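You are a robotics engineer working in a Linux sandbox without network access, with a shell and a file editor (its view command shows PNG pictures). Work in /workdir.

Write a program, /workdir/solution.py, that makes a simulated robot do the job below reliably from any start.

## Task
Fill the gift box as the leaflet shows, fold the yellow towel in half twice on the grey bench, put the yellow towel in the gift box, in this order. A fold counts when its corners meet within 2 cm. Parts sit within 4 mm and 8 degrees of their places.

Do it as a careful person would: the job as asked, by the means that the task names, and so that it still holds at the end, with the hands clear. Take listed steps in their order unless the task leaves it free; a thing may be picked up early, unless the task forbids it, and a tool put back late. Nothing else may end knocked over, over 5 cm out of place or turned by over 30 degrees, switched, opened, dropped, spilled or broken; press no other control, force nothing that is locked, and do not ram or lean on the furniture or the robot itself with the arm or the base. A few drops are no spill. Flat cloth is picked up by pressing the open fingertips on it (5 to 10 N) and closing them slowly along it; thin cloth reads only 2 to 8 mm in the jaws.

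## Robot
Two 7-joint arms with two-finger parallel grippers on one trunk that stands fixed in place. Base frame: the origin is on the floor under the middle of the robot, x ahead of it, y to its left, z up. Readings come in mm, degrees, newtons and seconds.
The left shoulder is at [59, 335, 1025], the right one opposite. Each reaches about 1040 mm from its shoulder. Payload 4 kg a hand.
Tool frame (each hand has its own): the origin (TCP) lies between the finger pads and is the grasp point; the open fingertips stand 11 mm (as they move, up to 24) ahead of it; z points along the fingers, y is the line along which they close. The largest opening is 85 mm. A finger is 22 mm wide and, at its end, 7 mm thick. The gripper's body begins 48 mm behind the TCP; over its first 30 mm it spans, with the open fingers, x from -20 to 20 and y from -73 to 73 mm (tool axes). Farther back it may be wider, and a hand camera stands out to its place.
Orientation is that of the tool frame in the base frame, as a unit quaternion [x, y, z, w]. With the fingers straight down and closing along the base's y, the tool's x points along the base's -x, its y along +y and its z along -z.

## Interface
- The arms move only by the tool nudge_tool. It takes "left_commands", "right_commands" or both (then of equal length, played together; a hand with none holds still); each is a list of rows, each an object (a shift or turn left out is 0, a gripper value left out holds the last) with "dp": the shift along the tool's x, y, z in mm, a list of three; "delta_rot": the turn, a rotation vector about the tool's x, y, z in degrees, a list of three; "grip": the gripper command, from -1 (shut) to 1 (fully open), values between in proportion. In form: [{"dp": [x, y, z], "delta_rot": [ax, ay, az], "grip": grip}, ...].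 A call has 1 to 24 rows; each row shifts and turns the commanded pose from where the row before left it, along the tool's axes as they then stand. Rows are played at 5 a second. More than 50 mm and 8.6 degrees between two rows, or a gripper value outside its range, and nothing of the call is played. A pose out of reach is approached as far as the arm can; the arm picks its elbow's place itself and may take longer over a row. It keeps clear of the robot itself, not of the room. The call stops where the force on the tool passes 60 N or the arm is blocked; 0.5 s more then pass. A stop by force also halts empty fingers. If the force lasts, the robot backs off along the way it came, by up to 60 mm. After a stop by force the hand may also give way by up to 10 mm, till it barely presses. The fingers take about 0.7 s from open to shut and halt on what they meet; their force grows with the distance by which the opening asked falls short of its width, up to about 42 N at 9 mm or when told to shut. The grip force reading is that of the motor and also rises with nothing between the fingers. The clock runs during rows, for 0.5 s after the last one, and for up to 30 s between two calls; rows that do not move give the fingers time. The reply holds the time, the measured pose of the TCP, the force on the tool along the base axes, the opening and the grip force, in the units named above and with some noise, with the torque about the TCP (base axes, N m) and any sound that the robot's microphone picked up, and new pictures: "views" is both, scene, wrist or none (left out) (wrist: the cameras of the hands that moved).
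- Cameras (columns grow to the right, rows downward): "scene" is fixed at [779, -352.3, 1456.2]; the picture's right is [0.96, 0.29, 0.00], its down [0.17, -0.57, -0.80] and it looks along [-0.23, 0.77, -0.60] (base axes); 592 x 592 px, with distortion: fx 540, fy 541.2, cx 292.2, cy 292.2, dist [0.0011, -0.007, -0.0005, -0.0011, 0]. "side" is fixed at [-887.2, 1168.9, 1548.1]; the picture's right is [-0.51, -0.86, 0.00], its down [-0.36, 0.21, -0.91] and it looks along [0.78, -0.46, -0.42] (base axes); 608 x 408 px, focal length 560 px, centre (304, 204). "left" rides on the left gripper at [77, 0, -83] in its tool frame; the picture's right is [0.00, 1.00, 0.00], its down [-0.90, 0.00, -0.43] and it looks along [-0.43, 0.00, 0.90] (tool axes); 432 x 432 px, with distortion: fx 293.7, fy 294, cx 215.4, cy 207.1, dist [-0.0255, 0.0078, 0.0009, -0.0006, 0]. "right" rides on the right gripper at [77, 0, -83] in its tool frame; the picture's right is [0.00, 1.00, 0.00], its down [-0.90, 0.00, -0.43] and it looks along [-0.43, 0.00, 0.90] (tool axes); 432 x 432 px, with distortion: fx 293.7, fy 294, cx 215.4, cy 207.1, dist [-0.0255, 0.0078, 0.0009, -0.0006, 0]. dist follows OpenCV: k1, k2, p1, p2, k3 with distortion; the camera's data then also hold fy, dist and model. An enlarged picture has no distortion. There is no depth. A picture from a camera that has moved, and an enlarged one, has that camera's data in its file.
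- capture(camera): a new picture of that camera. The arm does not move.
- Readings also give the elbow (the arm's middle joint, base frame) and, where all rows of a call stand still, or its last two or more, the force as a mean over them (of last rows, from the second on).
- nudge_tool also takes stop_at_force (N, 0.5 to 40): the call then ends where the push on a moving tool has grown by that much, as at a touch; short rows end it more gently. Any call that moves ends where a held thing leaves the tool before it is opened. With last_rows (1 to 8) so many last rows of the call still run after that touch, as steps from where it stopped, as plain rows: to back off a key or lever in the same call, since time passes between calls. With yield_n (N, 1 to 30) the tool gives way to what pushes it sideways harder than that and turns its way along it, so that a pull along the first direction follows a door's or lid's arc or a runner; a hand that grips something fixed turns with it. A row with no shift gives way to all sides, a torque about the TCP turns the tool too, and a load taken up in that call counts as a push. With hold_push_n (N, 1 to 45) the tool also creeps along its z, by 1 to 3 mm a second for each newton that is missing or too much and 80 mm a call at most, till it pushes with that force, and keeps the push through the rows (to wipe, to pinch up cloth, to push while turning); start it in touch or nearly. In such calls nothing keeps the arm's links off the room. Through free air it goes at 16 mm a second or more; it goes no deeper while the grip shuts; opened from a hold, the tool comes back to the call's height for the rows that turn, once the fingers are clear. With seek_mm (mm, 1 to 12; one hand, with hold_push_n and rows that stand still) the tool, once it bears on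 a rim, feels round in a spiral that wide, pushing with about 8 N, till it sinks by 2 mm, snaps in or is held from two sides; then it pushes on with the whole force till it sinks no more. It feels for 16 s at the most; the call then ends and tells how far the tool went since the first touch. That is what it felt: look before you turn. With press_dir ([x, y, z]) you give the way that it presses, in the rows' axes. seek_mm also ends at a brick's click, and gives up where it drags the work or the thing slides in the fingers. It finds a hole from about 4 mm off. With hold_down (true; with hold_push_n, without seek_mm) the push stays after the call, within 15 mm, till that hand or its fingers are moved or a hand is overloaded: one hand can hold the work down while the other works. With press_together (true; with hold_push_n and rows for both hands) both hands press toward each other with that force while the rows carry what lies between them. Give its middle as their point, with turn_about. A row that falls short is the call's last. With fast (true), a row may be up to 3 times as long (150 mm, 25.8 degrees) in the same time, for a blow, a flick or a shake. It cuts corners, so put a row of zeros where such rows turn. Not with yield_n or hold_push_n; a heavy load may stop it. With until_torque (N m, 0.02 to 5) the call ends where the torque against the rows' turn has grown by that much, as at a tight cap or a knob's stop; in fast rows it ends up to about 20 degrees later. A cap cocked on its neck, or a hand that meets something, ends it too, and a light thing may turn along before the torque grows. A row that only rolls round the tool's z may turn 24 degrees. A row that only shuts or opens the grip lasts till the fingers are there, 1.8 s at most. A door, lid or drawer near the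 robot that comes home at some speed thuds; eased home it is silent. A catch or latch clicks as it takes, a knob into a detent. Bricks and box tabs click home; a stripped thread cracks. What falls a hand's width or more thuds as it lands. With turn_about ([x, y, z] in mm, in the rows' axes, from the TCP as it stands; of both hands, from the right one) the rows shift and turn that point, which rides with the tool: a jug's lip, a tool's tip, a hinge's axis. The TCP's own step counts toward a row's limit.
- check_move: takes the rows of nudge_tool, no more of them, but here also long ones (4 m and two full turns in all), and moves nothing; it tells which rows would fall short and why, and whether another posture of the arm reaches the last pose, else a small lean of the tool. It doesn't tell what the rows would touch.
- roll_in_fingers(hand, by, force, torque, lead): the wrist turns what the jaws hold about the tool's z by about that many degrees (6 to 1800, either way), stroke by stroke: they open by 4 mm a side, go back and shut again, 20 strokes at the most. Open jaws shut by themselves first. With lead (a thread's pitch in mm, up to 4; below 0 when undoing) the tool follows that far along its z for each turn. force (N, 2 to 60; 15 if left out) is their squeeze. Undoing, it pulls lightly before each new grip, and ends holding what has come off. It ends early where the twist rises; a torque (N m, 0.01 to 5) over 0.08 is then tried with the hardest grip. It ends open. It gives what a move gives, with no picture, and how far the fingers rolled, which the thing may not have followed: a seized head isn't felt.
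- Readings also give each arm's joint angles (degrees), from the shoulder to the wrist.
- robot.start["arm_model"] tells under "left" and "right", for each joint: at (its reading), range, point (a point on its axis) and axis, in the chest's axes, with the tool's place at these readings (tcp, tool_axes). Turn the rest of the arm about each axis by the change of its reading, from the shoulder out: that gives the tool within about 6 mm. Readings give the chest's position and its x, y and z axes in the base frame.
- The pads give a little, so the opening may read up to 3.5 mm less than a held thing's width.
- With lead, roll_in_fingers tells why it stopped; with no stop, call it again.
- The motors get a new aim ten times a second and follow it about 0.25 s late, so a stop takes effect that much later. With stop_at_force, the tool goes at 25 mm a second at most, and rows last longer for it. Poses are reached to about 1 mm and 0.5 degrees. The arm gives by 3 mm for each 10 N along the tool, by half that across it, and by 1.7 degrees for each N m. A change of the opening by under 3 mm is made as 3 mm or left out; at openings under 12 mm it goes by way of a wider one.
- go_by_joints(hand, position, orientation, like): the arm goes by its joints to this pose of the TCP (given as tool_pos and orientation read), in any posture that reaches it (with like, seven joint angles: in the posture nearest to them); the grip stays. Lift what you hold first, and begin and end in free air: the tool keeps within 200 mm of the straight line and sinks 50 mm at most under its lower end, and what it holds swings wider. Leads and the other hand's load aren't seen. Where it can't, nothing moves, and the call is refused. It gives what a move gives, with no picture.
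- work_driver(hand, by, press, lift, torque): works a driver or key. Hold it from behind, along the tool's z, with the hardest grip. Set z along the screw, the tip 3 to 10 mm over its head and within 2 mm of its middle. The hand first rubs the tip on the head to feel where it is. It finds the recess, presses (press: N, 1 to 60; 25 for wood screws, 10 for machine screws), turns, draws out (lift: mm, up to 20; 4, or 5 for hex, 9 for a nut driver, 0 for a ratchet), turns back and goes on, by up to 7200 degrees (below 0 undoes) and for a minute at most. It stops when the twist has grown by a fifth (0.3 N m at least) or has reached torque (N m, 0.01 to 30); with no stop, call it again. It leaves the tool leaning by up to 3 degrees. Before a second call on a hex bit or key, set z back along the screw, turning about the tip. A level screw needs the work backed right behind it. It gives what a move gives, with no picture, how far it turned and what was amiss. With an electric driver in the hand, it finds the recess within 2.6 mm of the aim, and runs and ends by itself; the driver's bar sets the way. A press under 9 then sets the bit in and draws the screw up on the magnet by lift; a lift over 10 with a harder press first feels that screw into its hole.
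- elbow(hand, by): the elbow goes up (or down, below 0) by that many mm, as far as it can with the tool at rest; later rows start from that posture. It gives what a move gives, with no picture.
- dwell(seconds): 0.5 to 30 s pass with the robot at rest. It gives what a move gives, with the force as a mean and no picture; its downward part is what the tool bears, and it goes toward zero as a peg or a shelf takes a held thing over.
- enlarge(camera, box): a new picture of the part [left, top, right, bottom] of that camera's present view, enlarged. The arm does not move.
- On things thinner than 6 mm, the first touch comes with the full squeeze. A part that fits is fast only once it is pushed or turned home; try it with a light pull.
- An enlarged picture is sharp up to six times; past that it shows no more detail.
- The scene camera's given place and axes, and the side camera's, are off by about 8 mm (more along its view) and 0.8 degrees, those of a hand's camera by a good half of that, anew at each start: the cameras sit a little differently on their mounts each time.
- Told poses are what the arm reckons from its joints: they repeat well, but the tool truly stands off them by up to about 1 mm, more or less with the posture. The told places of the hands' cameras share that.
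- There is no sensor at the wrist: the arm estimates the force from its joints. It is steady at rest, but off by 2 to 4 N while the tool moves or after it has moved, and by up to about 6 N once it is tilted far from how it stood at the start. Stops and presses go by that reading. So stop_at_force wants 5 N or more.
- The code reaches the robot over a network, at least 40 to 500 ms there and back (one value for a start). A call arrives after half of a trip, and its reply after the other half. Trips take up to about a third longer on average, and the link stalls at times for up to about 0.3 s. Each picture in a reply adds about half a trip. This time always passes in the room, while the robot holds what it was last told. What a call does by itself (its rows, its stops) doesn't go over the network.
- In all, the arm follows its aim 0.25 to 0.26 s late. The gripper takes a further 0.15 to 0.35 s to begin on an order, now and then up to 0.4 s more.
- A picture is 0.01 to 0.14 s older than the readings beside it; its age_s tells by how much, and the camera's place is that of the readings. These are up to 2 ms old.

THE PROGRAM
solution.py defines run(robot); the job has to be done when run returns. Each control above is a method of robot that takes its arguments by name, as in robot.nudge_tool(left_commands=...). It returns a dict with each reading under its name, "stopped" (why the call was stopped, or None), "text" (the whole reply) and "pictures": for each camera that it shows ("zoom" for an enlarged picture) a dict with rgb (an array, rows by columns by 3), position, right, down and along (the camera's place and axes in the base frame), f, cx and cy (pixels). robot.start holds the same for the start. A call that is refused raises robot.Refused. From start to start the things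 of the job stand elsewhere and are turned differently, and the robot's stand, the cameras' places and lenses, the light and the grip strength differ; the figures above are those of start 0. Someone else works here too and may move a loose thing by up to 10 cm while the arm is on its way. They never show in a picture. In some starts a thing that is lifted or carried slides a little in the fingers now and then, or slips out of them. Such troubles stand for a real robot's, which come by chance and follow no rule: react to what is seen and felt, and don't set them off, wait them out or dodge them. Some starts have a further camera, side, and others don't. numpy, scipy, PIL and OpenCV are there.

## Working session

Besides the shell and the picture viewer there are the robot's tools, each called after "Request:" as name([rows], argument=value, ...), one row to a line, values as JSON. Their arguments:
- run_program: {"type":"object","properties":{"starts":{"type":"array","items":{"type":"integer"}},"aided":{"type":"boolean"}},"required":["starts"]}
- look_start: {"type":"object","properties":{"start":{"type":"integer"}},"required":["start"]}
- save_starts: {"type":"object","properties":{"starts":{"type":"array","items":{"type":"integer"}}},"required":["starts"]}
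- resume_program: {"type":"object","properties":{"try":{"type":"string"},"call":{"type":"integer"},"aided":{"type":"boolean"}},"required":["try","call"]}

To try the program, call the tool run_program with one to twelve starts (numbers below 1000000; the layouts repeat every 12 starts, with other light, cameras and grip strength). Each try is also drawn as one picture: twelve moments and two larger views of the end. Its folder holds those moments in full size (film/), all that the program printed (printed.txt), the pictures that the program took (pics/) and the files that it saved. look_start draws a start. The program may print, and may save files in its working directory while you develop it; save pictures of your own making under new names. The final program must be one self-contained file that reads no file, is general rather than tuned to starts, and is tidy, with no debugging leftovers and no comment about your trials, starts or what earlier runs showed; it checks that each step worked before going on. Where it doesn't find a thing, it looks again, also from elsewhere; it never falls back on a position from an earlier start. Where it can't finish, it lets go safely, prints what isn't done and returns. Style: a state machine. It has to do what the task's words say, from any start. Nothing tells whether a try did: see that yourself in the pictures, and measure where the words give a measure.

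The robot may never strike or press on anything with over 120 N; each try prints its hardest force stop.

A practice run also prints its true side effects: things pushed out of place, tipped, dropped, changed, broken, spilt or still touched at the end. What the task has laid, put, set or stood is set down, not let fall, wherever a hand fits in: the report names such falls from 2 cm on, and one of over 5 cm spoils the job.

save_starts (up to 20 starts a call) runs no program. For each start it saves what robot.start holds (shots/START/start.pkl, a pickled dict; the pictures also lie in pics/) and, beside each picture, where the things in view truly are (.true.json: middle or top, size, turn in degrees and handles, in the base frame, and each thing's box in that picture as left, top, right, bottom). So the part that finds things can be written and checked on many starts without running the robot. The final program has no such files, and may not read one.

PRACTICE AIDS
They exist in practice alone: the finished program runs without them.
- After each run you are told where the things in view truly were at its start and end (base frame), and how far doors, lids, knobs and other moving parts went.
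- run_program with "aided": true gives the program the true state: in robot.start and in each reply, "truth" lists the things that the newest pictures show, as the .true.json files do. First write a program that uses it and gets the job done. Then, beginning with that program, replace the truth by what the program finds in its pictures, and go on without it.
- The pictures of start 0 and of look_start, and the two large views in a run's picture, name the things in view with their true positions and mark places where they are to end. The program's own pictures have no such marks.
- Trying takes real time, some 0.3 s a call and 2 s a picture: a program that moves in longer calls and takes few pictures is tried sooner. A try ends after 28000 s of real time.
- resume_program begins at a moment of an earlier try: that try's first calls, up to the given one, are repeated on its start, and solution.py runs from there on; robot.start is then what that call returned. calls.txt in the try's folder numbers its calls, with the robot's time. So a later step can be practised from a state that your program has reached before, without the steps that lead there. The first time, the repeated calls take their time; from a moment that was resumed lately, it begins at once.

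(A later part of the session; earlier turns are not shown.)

```bash
cd /workdir; cat dev/m_geo.py dev/m_kin.py dev/m_rig.py
```

```text
import contextlib
import functools
import math

import cv2
import numpy as np
from scipy import ndimage, optimize
from scipy.spatial.transform import Rotation

UP = np.array([0.0, 0.0, 1.0])


# ---------------------------------------------------------------- geometry

def norm(v):
    return float(np.linalg.norm(v))


def unit(v):
    v = np.asarray(v, float)
    return v / (np.linalg.norm(v, axis=-1, keepdims=True) + 1e-12)


def level(v):
    """The horizontal part of a vector."""
    return np.array([v[0], v[1], 0.0])


def at_height(p, z):
    return np.array([p[0], p[1], z], float)


def heading(deg):
    return np.array([math.cos(math.radians(deg)), math.sin(math.radians(deg)), 0.0])


def azimuth(v):
    return math.degrees(math.atan2(v[1], v[0]))


def wrap(deg):
    return (deg + 180.0) % 360.0 - 180.0


def from_rotvec(rad):
    return cv2.Rodrigues(np.asarray(rad, float))[0]


def to_rotvec(R):
    return Rotation.from_matrix(R).as_rotvec()


def turn(axis, deg):
    return from_rotvec(unit(axis) * math.radians(deg))


def angle_between(a, b):
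    return math.degrees(math.acos(np.clip(unit(a) @ unit(b), -1, 1)))


def turn_between(Ra, Rb):
    return math.degrees(math.acos(np.clip((np.trace(Ra.T @ Rb) - 1) / 2, -1, 1)))


def frame(z, x):
    """The axes (as columns) with this z and with x as near as can be to the given one."""
    z = unit(z)
    x = unit(np.asarray(x, float) - z * (z @ x))
    return np.column_stack([x, np.cross(z, x), z])


def tool_down(camera_side, lean=0.0, towards=None):
    """Fingers down, the camera on the side with this azimuth; the fingers then lean by `lean` degrees."""
    R = frame(-UP, heading(camera_side))
    return turn(np.cross(heading(camera_side if towards is None else towards), UP), lean) @ R


class Pose:
    """A rigid placement: a position in mm and axes as columns."""

    def __init__(self, p, R=None):
        self.p = np.array(p, float)
        self.R = np.eye(3) if R is None else np.array(R, float)

    def __mul__(self, other):
        return Pose(self.p + self.R @ other.p, self.R @ other.R)

    def inverse(self):
        return Pose(-self.R.T @ self.p, self.R.T)

    def apply(self, points):
        return np.asarray(points, float) @ self.R.T + self.p

    def local(self, points):
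        return (np.asarray(points, float) - self.p) @ self.R

    def shifted(self, d):
        return Pose(self.p + d, self.R)

    def backed(self, mm):
        return Pose(self.p - mm * self.R[:, 2], self.R)

    def nudged(self, x):
        """Shifted by x[:3] (mm) and turned about its own origin by x[3:] (rad), in the outer axes."""
        return Pose(self.p + x[:3], from_rotvec(x[3:6]) @ self.R)

    def towards(self, other, t):
        return Pose(self.p + t * (other.p - self.p), self.R @ from_rotvec(t * to_rotvec(self.R.T @ other.R)))


# ---------------------------------------------------------------- arm kinematics

def turns_about(axis, rad):
    """A stack of rotation matrices about the y (1) or z (2) axis."""
    c, s = np.cos(rad), np.sin(rad)
    i, j = (0, 1) if axis == 2 else (2, 0)
    R = np.zeros(np.shape(rad) + (3, 3))
    R[..., axis, axis] = 1
    R[..., i, i], R[..., i, j], R[..., j, i], R[..., j, j] = c, -s, s, c
    return R


class Kinematics:
    """The arm as a ball shoulder, an elbow and a ball wrist; good to a few degrees."""

    SWIVELS = np.radians(np.arange(-80, 81, 10))

    def __init__(self, model, chest):
        point, axis, tcp = chest.apply(model["point"]), np.array(model["axis"]) @ chest.R.T, chest.apply(model["tcp"])
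        self.facing = chest.R
        self.shoulder = at_height(point[0], point[1][2])
        self.upper, self.fore = norm(point[3] - self.shoulder), norm(point[5] - point[3])
        self.hand = norm(tcp - point[5])
        self.sign = np.ones(7)
        self.sign[0::2] = np.sign([axis[0][2], axis[2] @ (point[3] - point[1]),
                                   axis[4] @ (point[5] - point[3]), axis[6] @ (tcp - point[5])])
        self.low, self.high = np.array(model["range"], float).T

    def span(self, pose):
        """How far the wrist is from the shoulder."""
        return norm(pose.backed(self.hand).p - self.shoulder)

    def postures(self, pose):
        """Joint angles, elbow places and swivel angles of the postures that reach the pose."""
        wrist = pose.p - self.hand * pose.R[:, 2]
        span = norm(wrist - self.shoulder)
        if not 230 < span < self.upper + self.fore - 8:
            return np.zeros((0, 7)), np.zeros((0, 3)), np.zeros(0)
        line = (wrist - self.shoulder) / span
        above = unit(UP - line * line[2])
        along = (span ** 2 + self.upper ** 2 - self.fore ** 2) / (2 * span)
        out = np.outer(np.cos(self.SWIVELS), above) + np.outer(np.sin(self.SWIVELS), np.cross(line, above))
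        elbow = self.shoulder + along * line + math.sqrt(self.upper ** 2 - along ** 2) * out
        a, b = unit(elbow - self.shoulder) @ self.facing, unit(wrist - elbow) @ self.facing
        found = []
        for back in (1, -1):
            q1, q2 = np.arctan2(back * a[:, 1], back * a[:, 0]), back * np.arccos(a[:, 2])
            R = turns_about(2, q1) @ turns_about(1, q2)
            f = np.einsum("nji,nj->ni", R, b)
            q3, q4 = np.arctan2(f[:, 1], f[:, 0]), np.arccos(f[:, 2])
            R = R @ turns_about(2, q3) @ turns_about(1, q4)
            W = R.transpose(0, 2, 1) @ self.facing.T @ (pose.R * [-1, -1, 1])
            for flip in (1, -1):
                q5 = np.arctan2(flip * W[:, 1, 2], flip * W[:, 0, 2])
                q6 = flip * np.arccos(np.clip(W[:, 2, 2], -1, 1))
                q7 = np.arctan2(flip * W[:, 2, 1], -flip * W[:, 2, 0])
                found.append(np.degrees(np.column_stack([q1, q2, q3, q4, q5, q6, q7])) * self.sign)
        return np.vstack(found), np.tile(elbow, (4, 1)), np.tile(np.degrees(self.SWIVELS), 4)

    def slack(self, q):
        return np.minimum(q - self.low, self.high - q).min(axis=-1)

    def strain(self, q, swivel):
        """Low for postures with the elbow up and the joints far from their ends."""
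        return (np.abs(swivel) * 0.5 + 0.15 * np.abs(q[:, 2]) + 0.1 * np.abs(q[:, 4]) + 0.05 * np.abs(q[:, 6])
                + 3 * np.maximum(0, 18 - self.slack(q)))

    def follow(self, poses, near=None, bound=False):
        """The best unbroken run of postures through the poses, as (strain, joint angles); None if there is none.

        It begins preferably near the given joint angles or, if `bound`, right at them."""
        cost = runs = None
        for pose in poses:
            q, elbow, swivel = self.postures(pose)
            ok = (self.slack(q) > 2) & (elbow[:, 2] > self.shoulder[2] - 60) & (np.abs(q[:, 4]) < 120)
            if not ok.any():
                return None
            q, own = q[ok], self.strain(q[ok], swivel[ok]) / len(poses)
            if runs is None:
                jump = 0.0 if near is None else np.abs(q - near).max(axis=1)
                cost = own + np.where(bound & (jump > 35), np.inf, 0.3 * jump)
                runs = q[:, None]
                continue
            jump = np.abs(q[:, None] - runs[None, :, -1]).max(axis=2)
            total = cost[None] + np.where(jump < 50, 0.1 * jump, np.inf)
            best = total.argmin(axis=1)
            cost = total.min(axis=1) + own
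            runs = np.concatenate([runs[best], q[:, None]], axis=1)
        return (float(cost.min()), runs[cost.argmin()]) if np.isfinite(cost.min()) else None

    def tool(self, q):
        """The tool's pose at these joint angles."""
        R, p = self.facing, self.shoulder
        for i, a in enumerate(np.radians(np.asarray(q) * self.sign)):
            R = R @ turns_about(1 if i % 2 else 2, a)
            if i % 2:
                p = p + R[:, 2] * (self.upper, self.fore, self.hand)[i // 2]
        return Pose(p, R * [-1, -1, 1])

    def stations(self, start, end, height):
        """Postures on the way from one to another, with the arm raised so that the tool is at least this high."""
        count, lifters = max(2, math.ceil(np.abs(end - start).max() / 45)), np.eye(7)[1::2]
        for q in np.linspace(start, end, count + 1)[1:-1]:
            for _ in range(25):
                if self.tool(q).p[2] < height:
                    q = q + 3 * unit([self.tool(q + step).p[2] - self.tool(q).p[2] for step in lifters]) @ lifters
            yield np.clip(q, self.low + 5, self.high - 5)


# ---------------------------------------------------------------- cameras

class View:
    """One picture, freed of its distortion, with its camera; an enlarged one knows the whole picture it is part of."""

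    def __init__(self, picture, camera, base, mount, tool=None, whole=None, opening=85.0):
        self.camera, self.mount, self.whole, self.opening, self.cache = camera, mount, whole, opening, {}
        axes = np.column_stack([picture["right"], picture["down"], picture["along"]])
        self.told = base * Pose(picture["position"], Rotation.from_matrix(axes).as_matrix())
        self.tool = Pose(tool.p, self.told.R @ HAND_CAMERA.R.T) if tool else None
        if tool:
            self.told = self.tool * HAND_CAMERA
        self.f = np.array([picture["f"], picture.get("fy", picture["f"])], float)
        self.c = np.array([picture["cx"], picture["cy"]], float)
        self.rgb = np.ascontiguousarray(picture["rgb"])
        self.size = np.array(self.rgb.shape[1::-1])
        if np.any(picture.get("dist", 0)):
            K = np.array([[self.f[0], 0, self.c[0]], [0, self.f[1], self.c[1]], [0, 0, 1]])
            maps = cv2.initUndistortRectifyMap(K, np.array(picture["dist"], float), None, K, self.rgb.shape[1::-1], cv2.CV_32FC1)
            self.rgb = cv2.remap(self.rgb, *maps, cv2.INTER_CUBIC, borderMode=cv2.BORDER_REPLICATE)

    @property
    def pose(self):
        return self.told * Pose(self.mount[:3], from_rotvec(self.mount[3:]))

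    def project(self, points, pose=None):
        q = (pose or self.pose).local(points)
        return q[..., :2] / np.maximum(q[..., 2:], 1.0) * self.f + self.c

    def rays(self, pixels):
        n = (np.asarray(pixels, float) - self.c) / self.f
        return unit(np.concatenate([n, np.ones(n.shape[:-1] + (1,))], axis=-1) @ self.pose.R.T)

    def on_level(self, pixels, z):
        rays, eye = self.rays(pixels), self.pose.p
        return eye + rays * ((z - eye[2]) / np.minimum(rays[..., 2], -1e-3))[..., None]

    def inside(self, pixels, margin=0.0):
        return ((pixels >= margin) & (pixels <= self.size - 1 - margin)).all(axis=-1)

    def pixels_per_mm(self, point):
        return self.f[0] / max(self.pose.local(point)[2], 1.0)


# ---------------------------------------------------------------- the robot

class Trouble(Exception):
    """A step did not work; the message says what was seen or felt."""


class Arm:
    def __init__(self, rig, name):
        self.rig, self.name = rig, name
        self.kin = Kinematics(rig.robot.start["arm_model"][name], rig.base * Pose(rig.readings["chest position"]))
        self.opening = 85.0

    def read(self, what):
        return np.array(self.rig.readings[f"{self.name}_{what}"], float)

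    @property
    def pose(self):
        return self.rig.base * Pose(self.read("tool_pos"), Rotation.from_quat(self.read("orientation")).as_matrix())

    def misses(self, pose):
        return norm(self.pose.p - pose.p) > 22 or turn_between(self.pose.R, pose.R) > 6

    @property
    def joints(self):
        return self.read("joint angles")

    @property
    def width(self):
        return float(self.read("width"))

    @property
    def force(self):
        return self.rig.base.R @ self.read("force")


class Rig:
    """The robot's controls in the bench's frame: x along its front edge, y away from the robot, z up from its top."""

    def __init__(self, robot, bench):
        self.robot, self.readings, self.base = robot, dict(robot.start), bench.inverse()
        self.left, self.right = Arm(self, "left"), Arm(self, "right")
        self.mounts = {name: np.zeros(6) for name in ("left", "right", "scene", "side")}
        self.lenses = {name: View(p, name, self.base, self.mounts[name]) for name, p in robot.start["pictures"].items()}

    def call(self, control, **arguments):
        reply = getattr(self.robot, control)(**arguments)
        self.readings.update(reply)
        return reply

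    def rows(self, paths, speed, spin):
        """Rows that take each arm through its poses, all arms in step; also the pose after each row."""
        rows, poses = {arm: [] for arm in paths}, {arm: [arm.pose] for arm in paths}
        for goals in zip(*paths.values()):
            legs = {arm: (poses[arm][-1], goal) for arm, goal in zip(paths, goals)}
            count = max(max(norm(b.p - a.p) * 5 / speed, turn_between(a.R, b.R) * 5 / spin) for a, b in legs.values())
            count = max(1, math.ceil(count - 1e-6))
            for arm, (a, b) in legs.items():
                for i in range(count):
                    poses[arm].append(a.towards(b, (i + 1) / count) if i + 1 < count else b)
                    step = poses[arm][-2].inverse() * poses[arm][-1]
                    rows[arm].append({"dp": step.p.tolist(), "delta_rot": np.degrees(to_rotvec(step.R)).tolist()})
        return rows, poses

    def move(self, paths, speed=240.0, spin=41.0, opening=None, **options):
        """Moves the arms along straight legs ({arm: [poses]}, mm/s, deg/s); returns why it stopped, or None."""
        rows, poses = self.rows(paths, speed, spin)
        if opening is not None:
            for arm in paths:
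                rows[arm][0]["grip"], arm.opening = grip_command(opening), opening
        total = len(next(iter(rows.values())))
        size = math.ceil(total / math.ceil(total / 24))
        for i in range(0, total, size):
            reply = self.call("nudge_tool", **{f"{a.name}_commands": rows[a][i:i + size] for a in paths}, **options)
            due = {arm: poses[arm][min(i + size, total)] for arm in paths}
            if not reply["stopped"] and any(arm.misses(due[arm]) for arm in paths):
                self.call("dwell", seconds=1.0)
            if reply["stopped"] or any(arm.misses(due[arm]) for arm in paths):
                return reply["stopped"] or "fell short"
        return None

    def go(self, paths, **options):
        """A move that has to come to its end."""
        why = self.move(paths, **options)
        if why:
            raise Trouble(f"a move was cut short ({why})")

    def swing(self, arm, pose, like):
        """Goes to a pose in free air by the joints; tells whether there was a way."""
        told = self.base.inverse() * pose
        try:
            why = self.call("go_by_joints", hand=arm.name, position=told.p.tolist(),
                            orientation=Rotation.from_matrix(told.R).as_quat().tolist(), like=[float(a) for a in like])["stopped"]
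        except self.robot.Refused:
            return False
        if why:
            raise Trouble(f"the {arm.name} arm was stopped on its way ({why})")
        return True

    def travel(self, arm, goal, then=(), opening=None):
        """Goes through free air to the goal, in a posture from which the poses after it can be followed."""
        kin, ahead = arm.kin, densely([goal, *then])
        best = kin.follow(ahead, arm.joints)
        if best is None:
            raise Trouble(f"the {arm.name} arm cannot reach the place")
        for way in ways_between(arm.pose, goal):
            run = kin.follow(densely([arm.pose, *way]) + ahead[1:], arm.joints, bound=True)
            if run and np.abs(run[1][-1] - best[1][-1]).max() < 60:
                if not self.move({arm: way}, opening=opening):
                    return
                break
        high = kin.follow(densely([aloft(goal), goal]) + ahead[1:], arm.joints)
        entry, posture = (aloft(goal), high[1][0]) if high else (goal, best[1][0])
        if arm.pose.p[2] < SAFE_HEIGHT - 5:
            self.move({arm: [aloft(arm.pose)]})
        if not self.swing(arm, entry, posture):
            for station in kin.stations(arm.joints, posture, SAFE_HEIGHT + 40):
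                self.swing(arm, kin.tool(station), station)
            if not self.swing(arm, entry, posture):
                raise Trouble(f"the {arm.name} arm finds no way to the place")
        self.go({arm: [goal]}, opening=opening)

    def grip(self, arms, *openings, **options):
        """Sets the fingers to each of the openings in turn."""
        rows = [{"grip": grip_command(mm)} for mm in openings]
        for arm in arms:
            arm.opening = openings[-1]
        return self.call("nudge_tool", **{f"{arm.name}_commands": rows for arm in arms}, **options)["stopped"]

    def view(self, picture, camera, whole=None):
        arm = getattr(self, camera, None)
        return View(picture, camera, self.base, self.mounts[camera], arm and arm.pose, whole, arm and arm.width)

    def look(self, camera, steady=False):
        """A new picture; with `steady` the arm first comes fully to rest."""
        if steady:
            self.call("dwell", seconds=0.5)
        self.lenses[camera] = self.view(self.call("capture", camera=camera)["pictures"][camera], camera)
        return self.lenses[camera]

    def look_at(self, camera, point, radius):
        """An enlarged picture of the ball with this centre and radius, within the camera's last picture."""
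        whole = self.lenses[camera]
        side = float(np.clip(2 * radius * whole.pixels_per_mm(point), whole.size.min() / 6, whole.size.min()))
        corner = np.clip(whole.project(point) - side / 2, 0, whole.size - side)
        picture = self.call("enlarge", camera=camera, box=[int(v) for v in (*corner, *(corner + side))])["pictures"]["zoom"]
        return self.view(picture, camera, whole)


BENCH = Pose(510 * heading(45) + 740 * UP, turn(UP, -45))
HAND_CAMERA = Pose([76.8, 0.0, -83.0], frame([-0.4305, 0.0, 0.9026], [0.0, 1.0, 0.0]))
SAFE_HEIGHT = 230.0


def aloft(pose):
    """The pose drawn back and up to where the arm may swing freely."""
    way = unit(UP - pose.R[:, 2])
    return pose.shifted(way * max(0.0, SAFE_HEIGHT - pose.p[2]) / way[2])


def ways_between(a, b):
    """Ways through free air: straight, if the hand stays high enough so, and aloft, rolling either way round."""
    rim = [[x, y * side, z] for x, y, z in ((0, 45, 24), (102, 18, -78), (82, 47, -166), (0, 73, -60), (-56, 21, -86)) for side in (-1, 1)]
    lows = [pose.apply(rim)[:, 2].min() for pose in densely([a, b])]
    if min(lows) > min(lows[0], lows[-1], 110) - 12:
        yield [b]
    high_a, high_b = aloft(a), aloft(b)
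    swing = unit(np.cross(a.R[:, 2], b.R[:, 2])) * math.radians(angle_between(a.R[:, 2], b.R[:, 2]))
    roll = azimuth((from_rotvec(swing) @ a.R).T @ b.R[:, 0])
    for roll in (roll, roll - math.copysign(360, roll)):
        yield [*(Pose(high_a.p + t * (high_b.p - high_a.p), from_rotvec(t * swing) @ a.R @ turn(UP, t * roll)) for t in np.linspace(0, 1, 5)), b]


def viewpoint(arm, target, side, tilt, distance):
    """The pose from which the hand's camera, on that side and tilted outward, has the target above the fingers."""
    about = np.cross(level(target - arm.kin.shoulder), UP)
    for lean in sorted(range(-70, 71, 2), key=abs):
        R = turn(about, lean) @ tool_down(side, -tilt)
        pose = Pose(target - R @ HAND_CAMERA.apply(distance * unit([0, -0.15, 1])), R)
        if 300 < arm.kin.span(pose) < 695:
            return pose
    raise Trouble(f"the {arm.name} arm cannot get a view of the place")


def densely(poses):
    """The path through the poses, in steps that the arm's postures can be followed along."""
    path = [poses[0]]
    for a, b in zip(poses, poses[1:]):
        count = math.ceil(max(norm(b.p - a.p) / 70, turn_between(a.R, b.R) / 18, 0.5))
        path += [a.towards(b, (i + 1) / count) for i in range(count)]
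    return path


def grip_command(mm):
    return float(np.clip(mm / 42.5 - 1, -1, 1))
```

```bash
cd /workdir; cat dev/d_exp.py dev/d_rec.py dev/d_lim.py dev/mk dev/x_base.py dev/m_hand.py dev/m_box.py dev/lg dev/lo dev/cl dev/cc
```

```text
def truth(rig, name, key='centre'):
    for t in rig.readings.get('truth', []):
        if t['name'] == name and key in t: return t
def corners(rig):
    t = truth(rig, 'yellow towel')
    return None if t is None or 'own_corners' not in t else rig.base.apply(t['own_corners'])
def near_corner(rig, p):
    C = corners(rig)
    if C is None: return None
    i = int(np.argmin(np.linalg.norm(C - p, axis=1))); return f'c{i}{(C[i] - p).round().astype(int).tolist()}'
def true_rect(rig, t):
    P = rig.base * Pose(t.get('centre', t.get('top')), turn(UP, t['yaw']))
    return P.apply([[a * t['size'][0] / 2, b * t['size'][1] / 2, 0] for a, b in ((-1, -1), (1, -1), (1, 1), (-1, 1))])
def true_bounds(rig):
    c = true_rect(rig, truth(rig, 'gift box')); e = np.vstack([np.linspace(c[i], c[i - 1], 60) for i in range(4)]); b = e[e[:, 1] < 270, 0].min(); k = truth(rig, 'keepsake board')
    k = true_rect(rig, k)[:, 0].max() if k else b - 410
    return k, b
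def true_error(rig, part, pose):
    for t in rig.readings.get('truth', []):
        if t['name'].startswith(part.colour) and 'centre' in t:
            return f"err{(pose.p - rig.base.apply(t['centre'])).round(1).tolist()} tilt {angle_between(pose.R[:, 2], UP):.1f}/{t['tilt']}".replace(', ', ',')
def cs(rig):
    C = corners(rig)
    return '' if C is None else str(np.round(C).astype(int).tolist()).replace(' ', '')
def gaps(rig, folds):
    C = corners(rig)
    if C is None: return ''
    pairs = ((0, 1), (3, 2)) + (((0, 3), (1, 2), (0, 2), (1, 3)) if folds == 2 else ())
    return f"worst {max(norm((C[i] - C[j])[:2]) for i, j in pairs):.0f} {cs(rig)}"


import pickle, time as _time, traceback
class TimeUp(BaseException): pass
class Recorder:
    def __init__(s, robot):
        s._r, s.start, s.Refused, s.log, s.n = robot, robot.start, robot.Refused, [], 0
        s.log.append(('start', {}, s.strip(robot.start))); s.t0 = _time.time()
        s.f = open('log.txt', 'w'); s.clock = 0
    def strip(s, r):
        r = dict(r); r['pictures'] = {k: {a: b for a, b in p.items() if a != 'rgb'} for k, p in r.get('pictures', {}).items()}
        return r
    def note(s, *a):
        s.f.write(f'[{s.n} {s.clock:.1f}] ' + ' '.join(str(np.round(x, 1).tolist()) if isinstance(x, (np.ndarray, float)) else str(x) for x in a) + '\n'); s.f.flush()
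    def __getattr__(s, name):
        def f(**kw):
            t = _time.time()
            if t - s.t0 > globals().get('REAL_LIMIT', 1300): raise TimeUp()
            try: r = getattr(s._r, name)(**kw)
            except s.Refused as e:
                s.note('REFUSED', name, str(e)[:300]); raise
            s.n += 1; s.clock = r.get('clock', s.clock)
            s.log.append((name, kw, s.strip(r)))
            hands = [h for h in ('left', 'right') if h + '_commands' in kw or kw.get('hand') == h]
            msg = ' '.join(f"{h[0]}{r[h+'_tool_pos']} w{r[h+'_width']} F{r[h+'_force']} J{[round(a) for a in r[h+'_joint angles']]}" for h in hands if h + '_tool_pos' in r)
            opt = {k: v for k, v in kw.items() if not k.endswith('commands') and k not in ('position', 'orientation', 'like', 'hand')}
            s.note('  .', name[:5], opt or '', msg, r['stopped'] or '', r.get('sound', '') or '', f'({_time.time()-t:.0f}s)')
            odd = [l for l in r['text'].split('\n') if not l.startswith(('clock', 'left_', 'right_', 'chest', 'taken')) and 'joints allow' not in l and 'stops so far' not in l and 'times; it' not in l and l != r['stopped']]
            if odd: s.note('  !', odd)
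            return r
        return f
    def save(s):
        s.note('real', _time.time() - s.t0)
        pickle.dump(s.log, open('log.pkl', 'wb'))
note = None
def run(robot, _run=run):
    global note
    rec = Recorder(robot); note = rec.note
    try: _run(rec)
    except TimeUp: print('time up')
    except Exception:
        rec.note(traceback.format_exc()); print(traceback.format_exc()[-80:])
    finally: rec.save()
REAL_LIMIT = 2900
#!/bin/sh
cd /workdir/dev; cat m_geo.py m_kin.py m_rig.py d_exp.py "$@" d_rec.py > ../solution.py; python3 -m py_compile ../solution.py; date
MOUNTS = {-46: [4.9774, 4.0327, -3.0233, -0.0062, 0.0022, 0.0009], -64: [6.3827, -5.7595, -2.2931, -0.0068, -0.0067, 0.0062]}
def I(x): return str(np.round(x).astype(int).tolist()).replace(' ', '')
def S(s, tag, *arms):
    C = corners(s.rig); line = f"{tag} {s.rig.robot.clock:.0f} " + ' '.join(f'{a.name[0].upper()}{I(s.grasp(a))}w{a.width:.1f}' for a in arms) + ' ' + (I(C) if C is not None else '')
    note(line); print(line)
def gaps(s, tag):
    C = corners(s.rig); g = lambda i, j: f'{i}{j}:{I((C[j] - C[i])[:2])}'
    line = f"{tag} " + ' '.join(g(i, j) for i, j in ((0, 1), (3, 2)) + (((0, 3), (1, 2), (0, 2), (1, 3)) if tag != 'GAP1' else ()))
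    worst = max(norm((C[i] - C[j])[:2]) for i, j in (((0, 1), (3, 2)) if tag == 'GAP1' else ((0, 1), (3, 2), (0, 3), (1, 2), (0, 2), (1, 3))))
    note(line, f'worst {worst:.0f}'); print(line, f'worst {worst:.0f}')
def begin(robot):
    rig = Rig(robot, BENCH)
    if 'scene' not in rig.lenses: rig.look('scene')
    key = int(truth(rig, 'gift box')['yaw'])
    s = Cloth(rig, *true_bounds(rig))
    for arm in (rig.left, rig.right):
        if arm.width < 15: arm.opening = 0.0
    box = truth(rig, 'gift box'); s.bay = rig.base * Pose(at_height(box['centre'], 744), turn(UP, box['yaw'])) * Pose([49, 0, 0])
    if key in MOUNTS: rig.mounts['left'][:] = MOUNTS[key]; note('MOUNTED', MOUNTS[key])
    else:
        p = Packing(rig); rig.travel(rig.right, RIGHT_PARKED); p.find_box(); p.calibrate(); print('MOUNT', key, rig.mounts['left'].round(4).tolist())
        s.stand_by(); s.survey()
    return s


# ---------------------------------------------------------------- the hand's shape

def finger_reach(opening):
    """How far the fingertips stand ahead of the tool's origin."""
    return 24 - 13 * (opening / 85) ** 2.6


def finger_pieces(opening):
    """The corners of convex pieces that hold the fingers, their links and the palm, in the tool's frame."""
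    w, reach = opening / 2, finger_reach(opening)
    sections = [(11, w, w + 7.5, reach), (11, w, w + 14, reach - 37), (14, w - 4, w + 32, reach - 46), (20, 8, max(w + 32, 62), -65), (20, 0, 66, -90)]
    rings = [np.array([[a * x, y, z] for a, y in ((-1, near), (1, near), (1, far), (-1, far))]) for x, near, far, z in sections]
    fingers = [np.vstack(pair) * [1, side, 1] for pair in zip(rings, rings[1:]) for side in (-1, 1)]
    return fingers + [Solid((40, 76, 42)).corners() - 69 * UP]


@functools.lru_cache(None)
def hand_points(opening):
    """Points all over the hand, its camera and the wrist, in the tool's frame."""
    def block(low, high, step):
        size = np.subtract(high, low)
        return Solid(size + step).skin(step)[0].clip(-size / 2, size / 2) + np.add(low, high) / 2

    points = []
    for piece, step in zip(finger_pieces(opening), (5, 5, 8, 8, 11, 11, 12, 12)):
        a, b = piece[:4], piece[4:]
        for t in np.linspace(0, 1, 1 + math.ceil(abs(a[0, 2] - b[0, 2]) / step)):
            ring = a + t * (b - a)
            points += [np.linspace(p, q, math.ceil(norm(q - p) / step), endpoint=False) for p, q in zip(ring, np.roll(ring, 1, axis=0))]
    points += [block((-20, -38, -80), (20, 38, -48), 12), block((62, -18, -126), (102, 18, -78), 12), block((-56, -21, -130), (-30, 21, -86), 12),
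               block((40, -47, -166), (82, 47, -128), 16), Solid((82, 82, 70), 82).skin(13)[0] - 113 * UP, Solid((92, 92, 200), 92).skin(22)[0] - 245 * UP]
    return np.vstack(points)


def clearance(points, obstacles, enough=12.0):
    """How near these points come to the bench or to any of the solids, up to `enough`."""
    gap = min(enough, points[:, 2].min() + 1.5)
    for solid, pose in obstacles:
        near = points[np.abs(points - pose.p).max(axis=1) < norm(solid.half) + gap]
        if len(near) and gap > 0:
            gap = min(gap, solid.distance(pose.local(near)).min())
    return gap


# ---------------------------------------------------------------- seeing the gift box

BOX = np.array([290.0, 270.0, 36.0])
INSERT_TOP, INSERT_EDGE, POCKET_DEPTH = 34.0, -43.8, 20.0
BAY, BAY_SIZE = Pose([49.0, 0.0, 4.0]), np.array([182.0, 260.0])
# Each part's pocket in the box's frame: x, y and its length and width (or diameter), as the leaflet shows them.
POCKETS = {"pink": (-117.0, 101.5, 45.0, 21.1), "purple": (-117.0, 36.5, 41.2, 31.2),
           "green": (-117.0, -32.5, 44.0), "orange": (-117.0, -100.5, 39.0),
           "teal": (-62.1, 100.5, 20.0), "black": (-62.1, 33.5, 20.0), "blue": (-62.1, -33.5, 20.0), "red": (-62.1, -100.5, 20.0)}


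def insert_edges():
    """Points on the edges of the insert's top, the way to their dark side, and how far each can be trusted."""
    edges = []
    for x, y, *size in POCKETS.values():
        middle = np.array([x, y, INSERT_TOP])
        if len(size) == 1:
            edges += [(middle + heading(a) * size[0] / 2, -heading(a), 1.0) for a in range(0, 360, 15)]
            continue
        for k in range(4):
            out, half = size[k % 2] / 2, size[1 - k % 2] / 2 - 3
            edges += [(middle + heading(90 * k) * out + heading(90 * k + 90) * t, -heading(90 * k), 1.0) for t in np.linspace(-half, half, 7)]
    for y in np.linspace(-125, 125, 30):
        edges += [([INSERT_EDGE, y, INSERT_TOP], heading(0), 1.0), ([-142.3, y, INSERT_TOP], heading(180), 0.1)]
    for x in np.linspace(-135, -50, 12):
        edges += [([x, 132.0, INSERT_TOP], heading(90), 0.1), ([x, -132.0, INSERT_TOP], heading(-90), 0.1)]
    return [np.array(column) for column in zip(*edges)]


EDGE_POINTS, EDGE_WAYS, EDGE_TRUST = insert_edges()


def edge_hits(view, box, reach):
    """Where the picture steps from light to dark near each of the insert's edge points, and which of them are clear."""
    points, ways = box.apply(EDGE_POINTS), EDGE_WAYS @ box.R.T
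    t, step = np.linspace(-reach - 2, reach + 2, 45, retstep=True)
    pixels = view.project(points[:, None] + t[:, None] * ways[:, None])
    colour = sample(balanced(view), pixels)
    grey, rows = colour.mean(axis=2), np.arange(len(points))
    fall = -ndimage.gaussian_filter1d(grey, 0.5 / step, axis=1, order=1) / step
    i = fall[:, 2:-2].argmax(axis=1) + 2
    a, b, c = fall[rows, i - 1], fall[rows, i], fall[rows, i + 1]
    shift = t[i] + step * np.clip((a - c) / (2 * (a - 2 * b + c) - 1e-6), -1, 1)
    light = colour[rows, np.maximum(i - int(1.5 / step), 0)]
    clear = (b > 4) & view.inside(pixels, 2).all(axis=1) & (np.ptp(light, axis=1) < 0.2 * light.max(axis=1))
    clear &= light.mean(axis=1) > 0.65 * np.percentile(light.mean(axis=1), 80)
    return view.project(points + shift[:, None] * ways), clear


def fit_box(views, box, in_view, calibrate=False, reaches=(8.0, 4.0, 2.0, 1.2)):
    """The box's pose from the insert's edges, the share of the edge points in view that agree with it, and their number.

    in_view(view, box) tells which edge points show. With `calibrate` the camera's mount and the box's height are fitted too."""
    mount, spread = views[0].mount, np.array([4.0, 4.0, 4.0, 0.008, 0.008, 0.008])
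    for reach in reaches:
        shown = [in_view(view, box) for view in views]
        hits = [(pixels, clear & shows) for shows, (pixels, clear) in zip(shown, (edge_hits(view, box, reach) for view in views))]
        trust = np.concatenate([EDGE_TRUST[clear] for _, clear in hits])

        def moved(x):
            return box.nudged(np.array([x[0], x[1], x[3] if calibrate else 0.0, 0, 0, x[2] / 100]))

        def misses(x):
            if calibrate:
                mount[:] = x[4:] * spread
            pose = moved(x)
            return np.concatenate([((pose.local(view.on_level(pixels[clear], pose.p[2] + INSERT_TOP)) - EDGE_POINTS[clear])
                                    * EDGE_WAYS[clear]).sum(axis=1) for view, (pixels, clear) in zip(views, hits)])

        start = np.r_[np.zeros(4), mount / spread] if calibrate else np.zeros(3)
        x = optimize.least_squares(lambda x: np.r_[misses(x) * np.sqrt(trust), 0.01 * x[:4], 0.2 * x[4:]], start,
                                   loss="cauchy", f_scale=reach / 5, ftol=1e-4).x
        agreeing = int((np.abs(misses(x)) < np.where(trust == 1, 0.6, 1.2)).sum())
        box = moved(x)
    return box, agreeing / max(np.sum(shown), 1), int(np.sum(shown))


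def box_pattern(seated, x, y):
    """What the box looks like from above, in the channels navy and light."""
    within = (np.abs(x) < BOX[0] / 2) & (np.abs(y) < BOX[1] / 2)
    around = (np.abs(x) < BOX[0] / 2 + 12) & (np.abs(y) < BOX[1] / 2 + 12) & ~within
    insert, pockets = within & (x < INSERT_EDGE), np.zeros(x.shape, bool)
    for px, py, *size in (POCKETS[part.colour] for part in PARTS if part not in seated):
        pockets |= (np.abs(x - px) < 0.45 * size[0]) & (np.abs(y - py) < 0.45 * size[-1])
    return np.dstack([0.5 * within - insert - 0.3 * around, insert - 3.0 * pockets - 0.5 * (around & (x < INSERT_EDGE))])


def seat(part):
    """Where the part sits when it is in, in the box's frame."""
    x, y, *_ = POCKETS[part.colour]
    return Pose([x, y, INSERT_TOP - POCKET_DEPTH + part.solid.half[2]])


def filling_scores(view, seated, p, R, fine):
    """How much of their own colours these parts cover, above their pockets' rims, with the box at each of these places."""
    total = 0.0
    for part in seated:
        (points, areas), middle = part.skins[fine], seat(part).apply(part.lift * UP)
        shown = points[:, 2] + middle[2] > INSERT_TOP
        total += coverage(view, evidence(view, part), (points[shown], areas[shown]), p + R @ middle, R)[0]
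    return total


def find_box(view, in_view, seated, last=None):
    """The pose of the box with these parts in it, from one picture; None if it is not there."""
    image = np.dstack([2 * tint(view, "navy") - 1, np.clip((shades(view)[2] - 1.0) / 0.15, -1, 1)])
    poses = [pose for _, pose in flat_matches(view, image, INSERT_TOP, functools.partial(box_pattern, seated), 3)] + ([last] if last else [])
    if len(seated) >= 4:
        score, box = max((settle(functools.partial(filling_scores, view, seated), pose, (12, 12, 0), (0, 0, 3), 12) for pose in poses),
                         key=lambda fit: fit[0])
        fitted, share, count = fit_box([view], box, in_view, reaches=(3.0, 2.0, 1.5))
        note('FINDBOX', round(score), box.p, azimuth(box.R[:, 0]), f'{share:.2f}', count)  #D
        return None if score < 300 * len(seated) else fitted if share > 0.5 and norm(fitted.p - box.p) < 4 else box
    fits = [fit_box([view], pose, in_view, reaches=(10.0, 8.0, 4.0, 2.0, 1.5)) for pose in poses]
    note('FINDBOX', [(round(float(f[1]), 2), f[2]) for f in fits])  #D
    box, share, count = max(fits, key=lambda fit: fit[1] * fit[2])
    return box if share > 0.4 and count > 40 else None
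#!/bin/bash
r=$1; shift; cd /workdir
for d in $(ls -d runs/${r}_*); do echo == $d; grep -v '  \. \|^  File\|^    \|^$\|^Traceback' $d/log.txt | grep "${1:-.}" | sed 's/\.0\b//g; s/, /,/g' | cut -c1-${2:-170}; done
#!/bin/bash
# lo RUNDIR from to [width] [drop-pattern]: notes of one try between two call numbers
awk -v a=$2 -v b=$3 '{n=substr($1,2)+0} n>=a && n<=b' /workdir/runs/$1/log.txt | grep -v '  \. \|stops so far\|STATE' | grep -v "${5:-zzzz}" | sed 's/\.0\b//g; s/, /,/g' | cut -c1-${4:-170}
#!/usr/bin/env python3
"""cl RUNDIR from to : compact call list in the bench frame"""
import sys; sys.path.insert(0,'/workdir/dev')
from lib import *
load('m_geo','d_exp')
log=pickle.load(open(glob.glob(f'/workdir/runs/{sys.argv[1]}')[0]+'/log.pkl','rb'))
for i,(n,k,r) in enumerate(log):
    if not int(sys.argv[2])<=i<=int(sys.argv[3]): continue
    o=f"{i} {r.get('clock',0):.1f} {n[:5]} "
    for h in('left','right'):
        if h+'_commands' in k or k.get('hand')==h:
            R=BENCH.R.T@Rotation.from_quat(r[h+'_orientation']).as_matrix()
            o+=f"{h[0].upper()}{BENCH.local(r[h+'_tool_pos']).round().astype(int).tolist()} ln{angle_between(R[:,2],-UP):.0f} w{r[h+'_width']} J{[round(a) for a in r[h+'_joint angles']]} ".replace(', ',',')
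            if len(sys.argv)>4: o+=f"F{(BENCH.R.T@r[h+'_force']).round().astype(int).tolist()} "
    b=[t for t in r.get('truth',[]) if t['name']=='gift box' and 'centre' in t]
    print(o,(r.get('stopped') or '')[:90],b and BENCH.local(b[0]['centre']).round().astype(int)[:2].tolist() or '')
#!/usr/bin/env python3
"""cc RUNDIR from to : calls with fingertips and true towel corners (bench frame)"""
import sys; sys.path.insert(0,'/workdir/dev')
from lib import *
load('m_geo','d_exp')
log=pickle.load(open(glob.glob(f'/workdir/runs/{sys.argv[1]}')[0]+'/log.pkl','rb'))
I=lambda x: str(np.round(x).astype(int).tolist()).replace(' ','')
for i,(n,k,r) in enumerate(log):
    if not int(sys.argv[2])<=i<=int(sys.argv[3]): continue
    o=f"{i} {r.get('clock',0):.0f} {n[:3]} "
    for h in('left','right'):
        if h+'_commands' in k or k.get('hand')==h:
            R=BENCH.R.T@Rotation.from_quat(r[h+'_orientation']).as_matrix(); p=BENCH.local(r[h+'_tool_pos'])+R@[np.clip(-63*R[2,0],-11,11),0,24]
            o+=f"{h[0].upper()}{I(p)} w{r[h+'_width']:.1f} "
    b=[t for t in r.get('truth',[]) if t['name']=='yellow towel' and 'own_corners' in t]
    print(o,(r.get('stopped') or '')[:7],I(BENCH.local(b[0]['own_corners'])) if b else '')
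```

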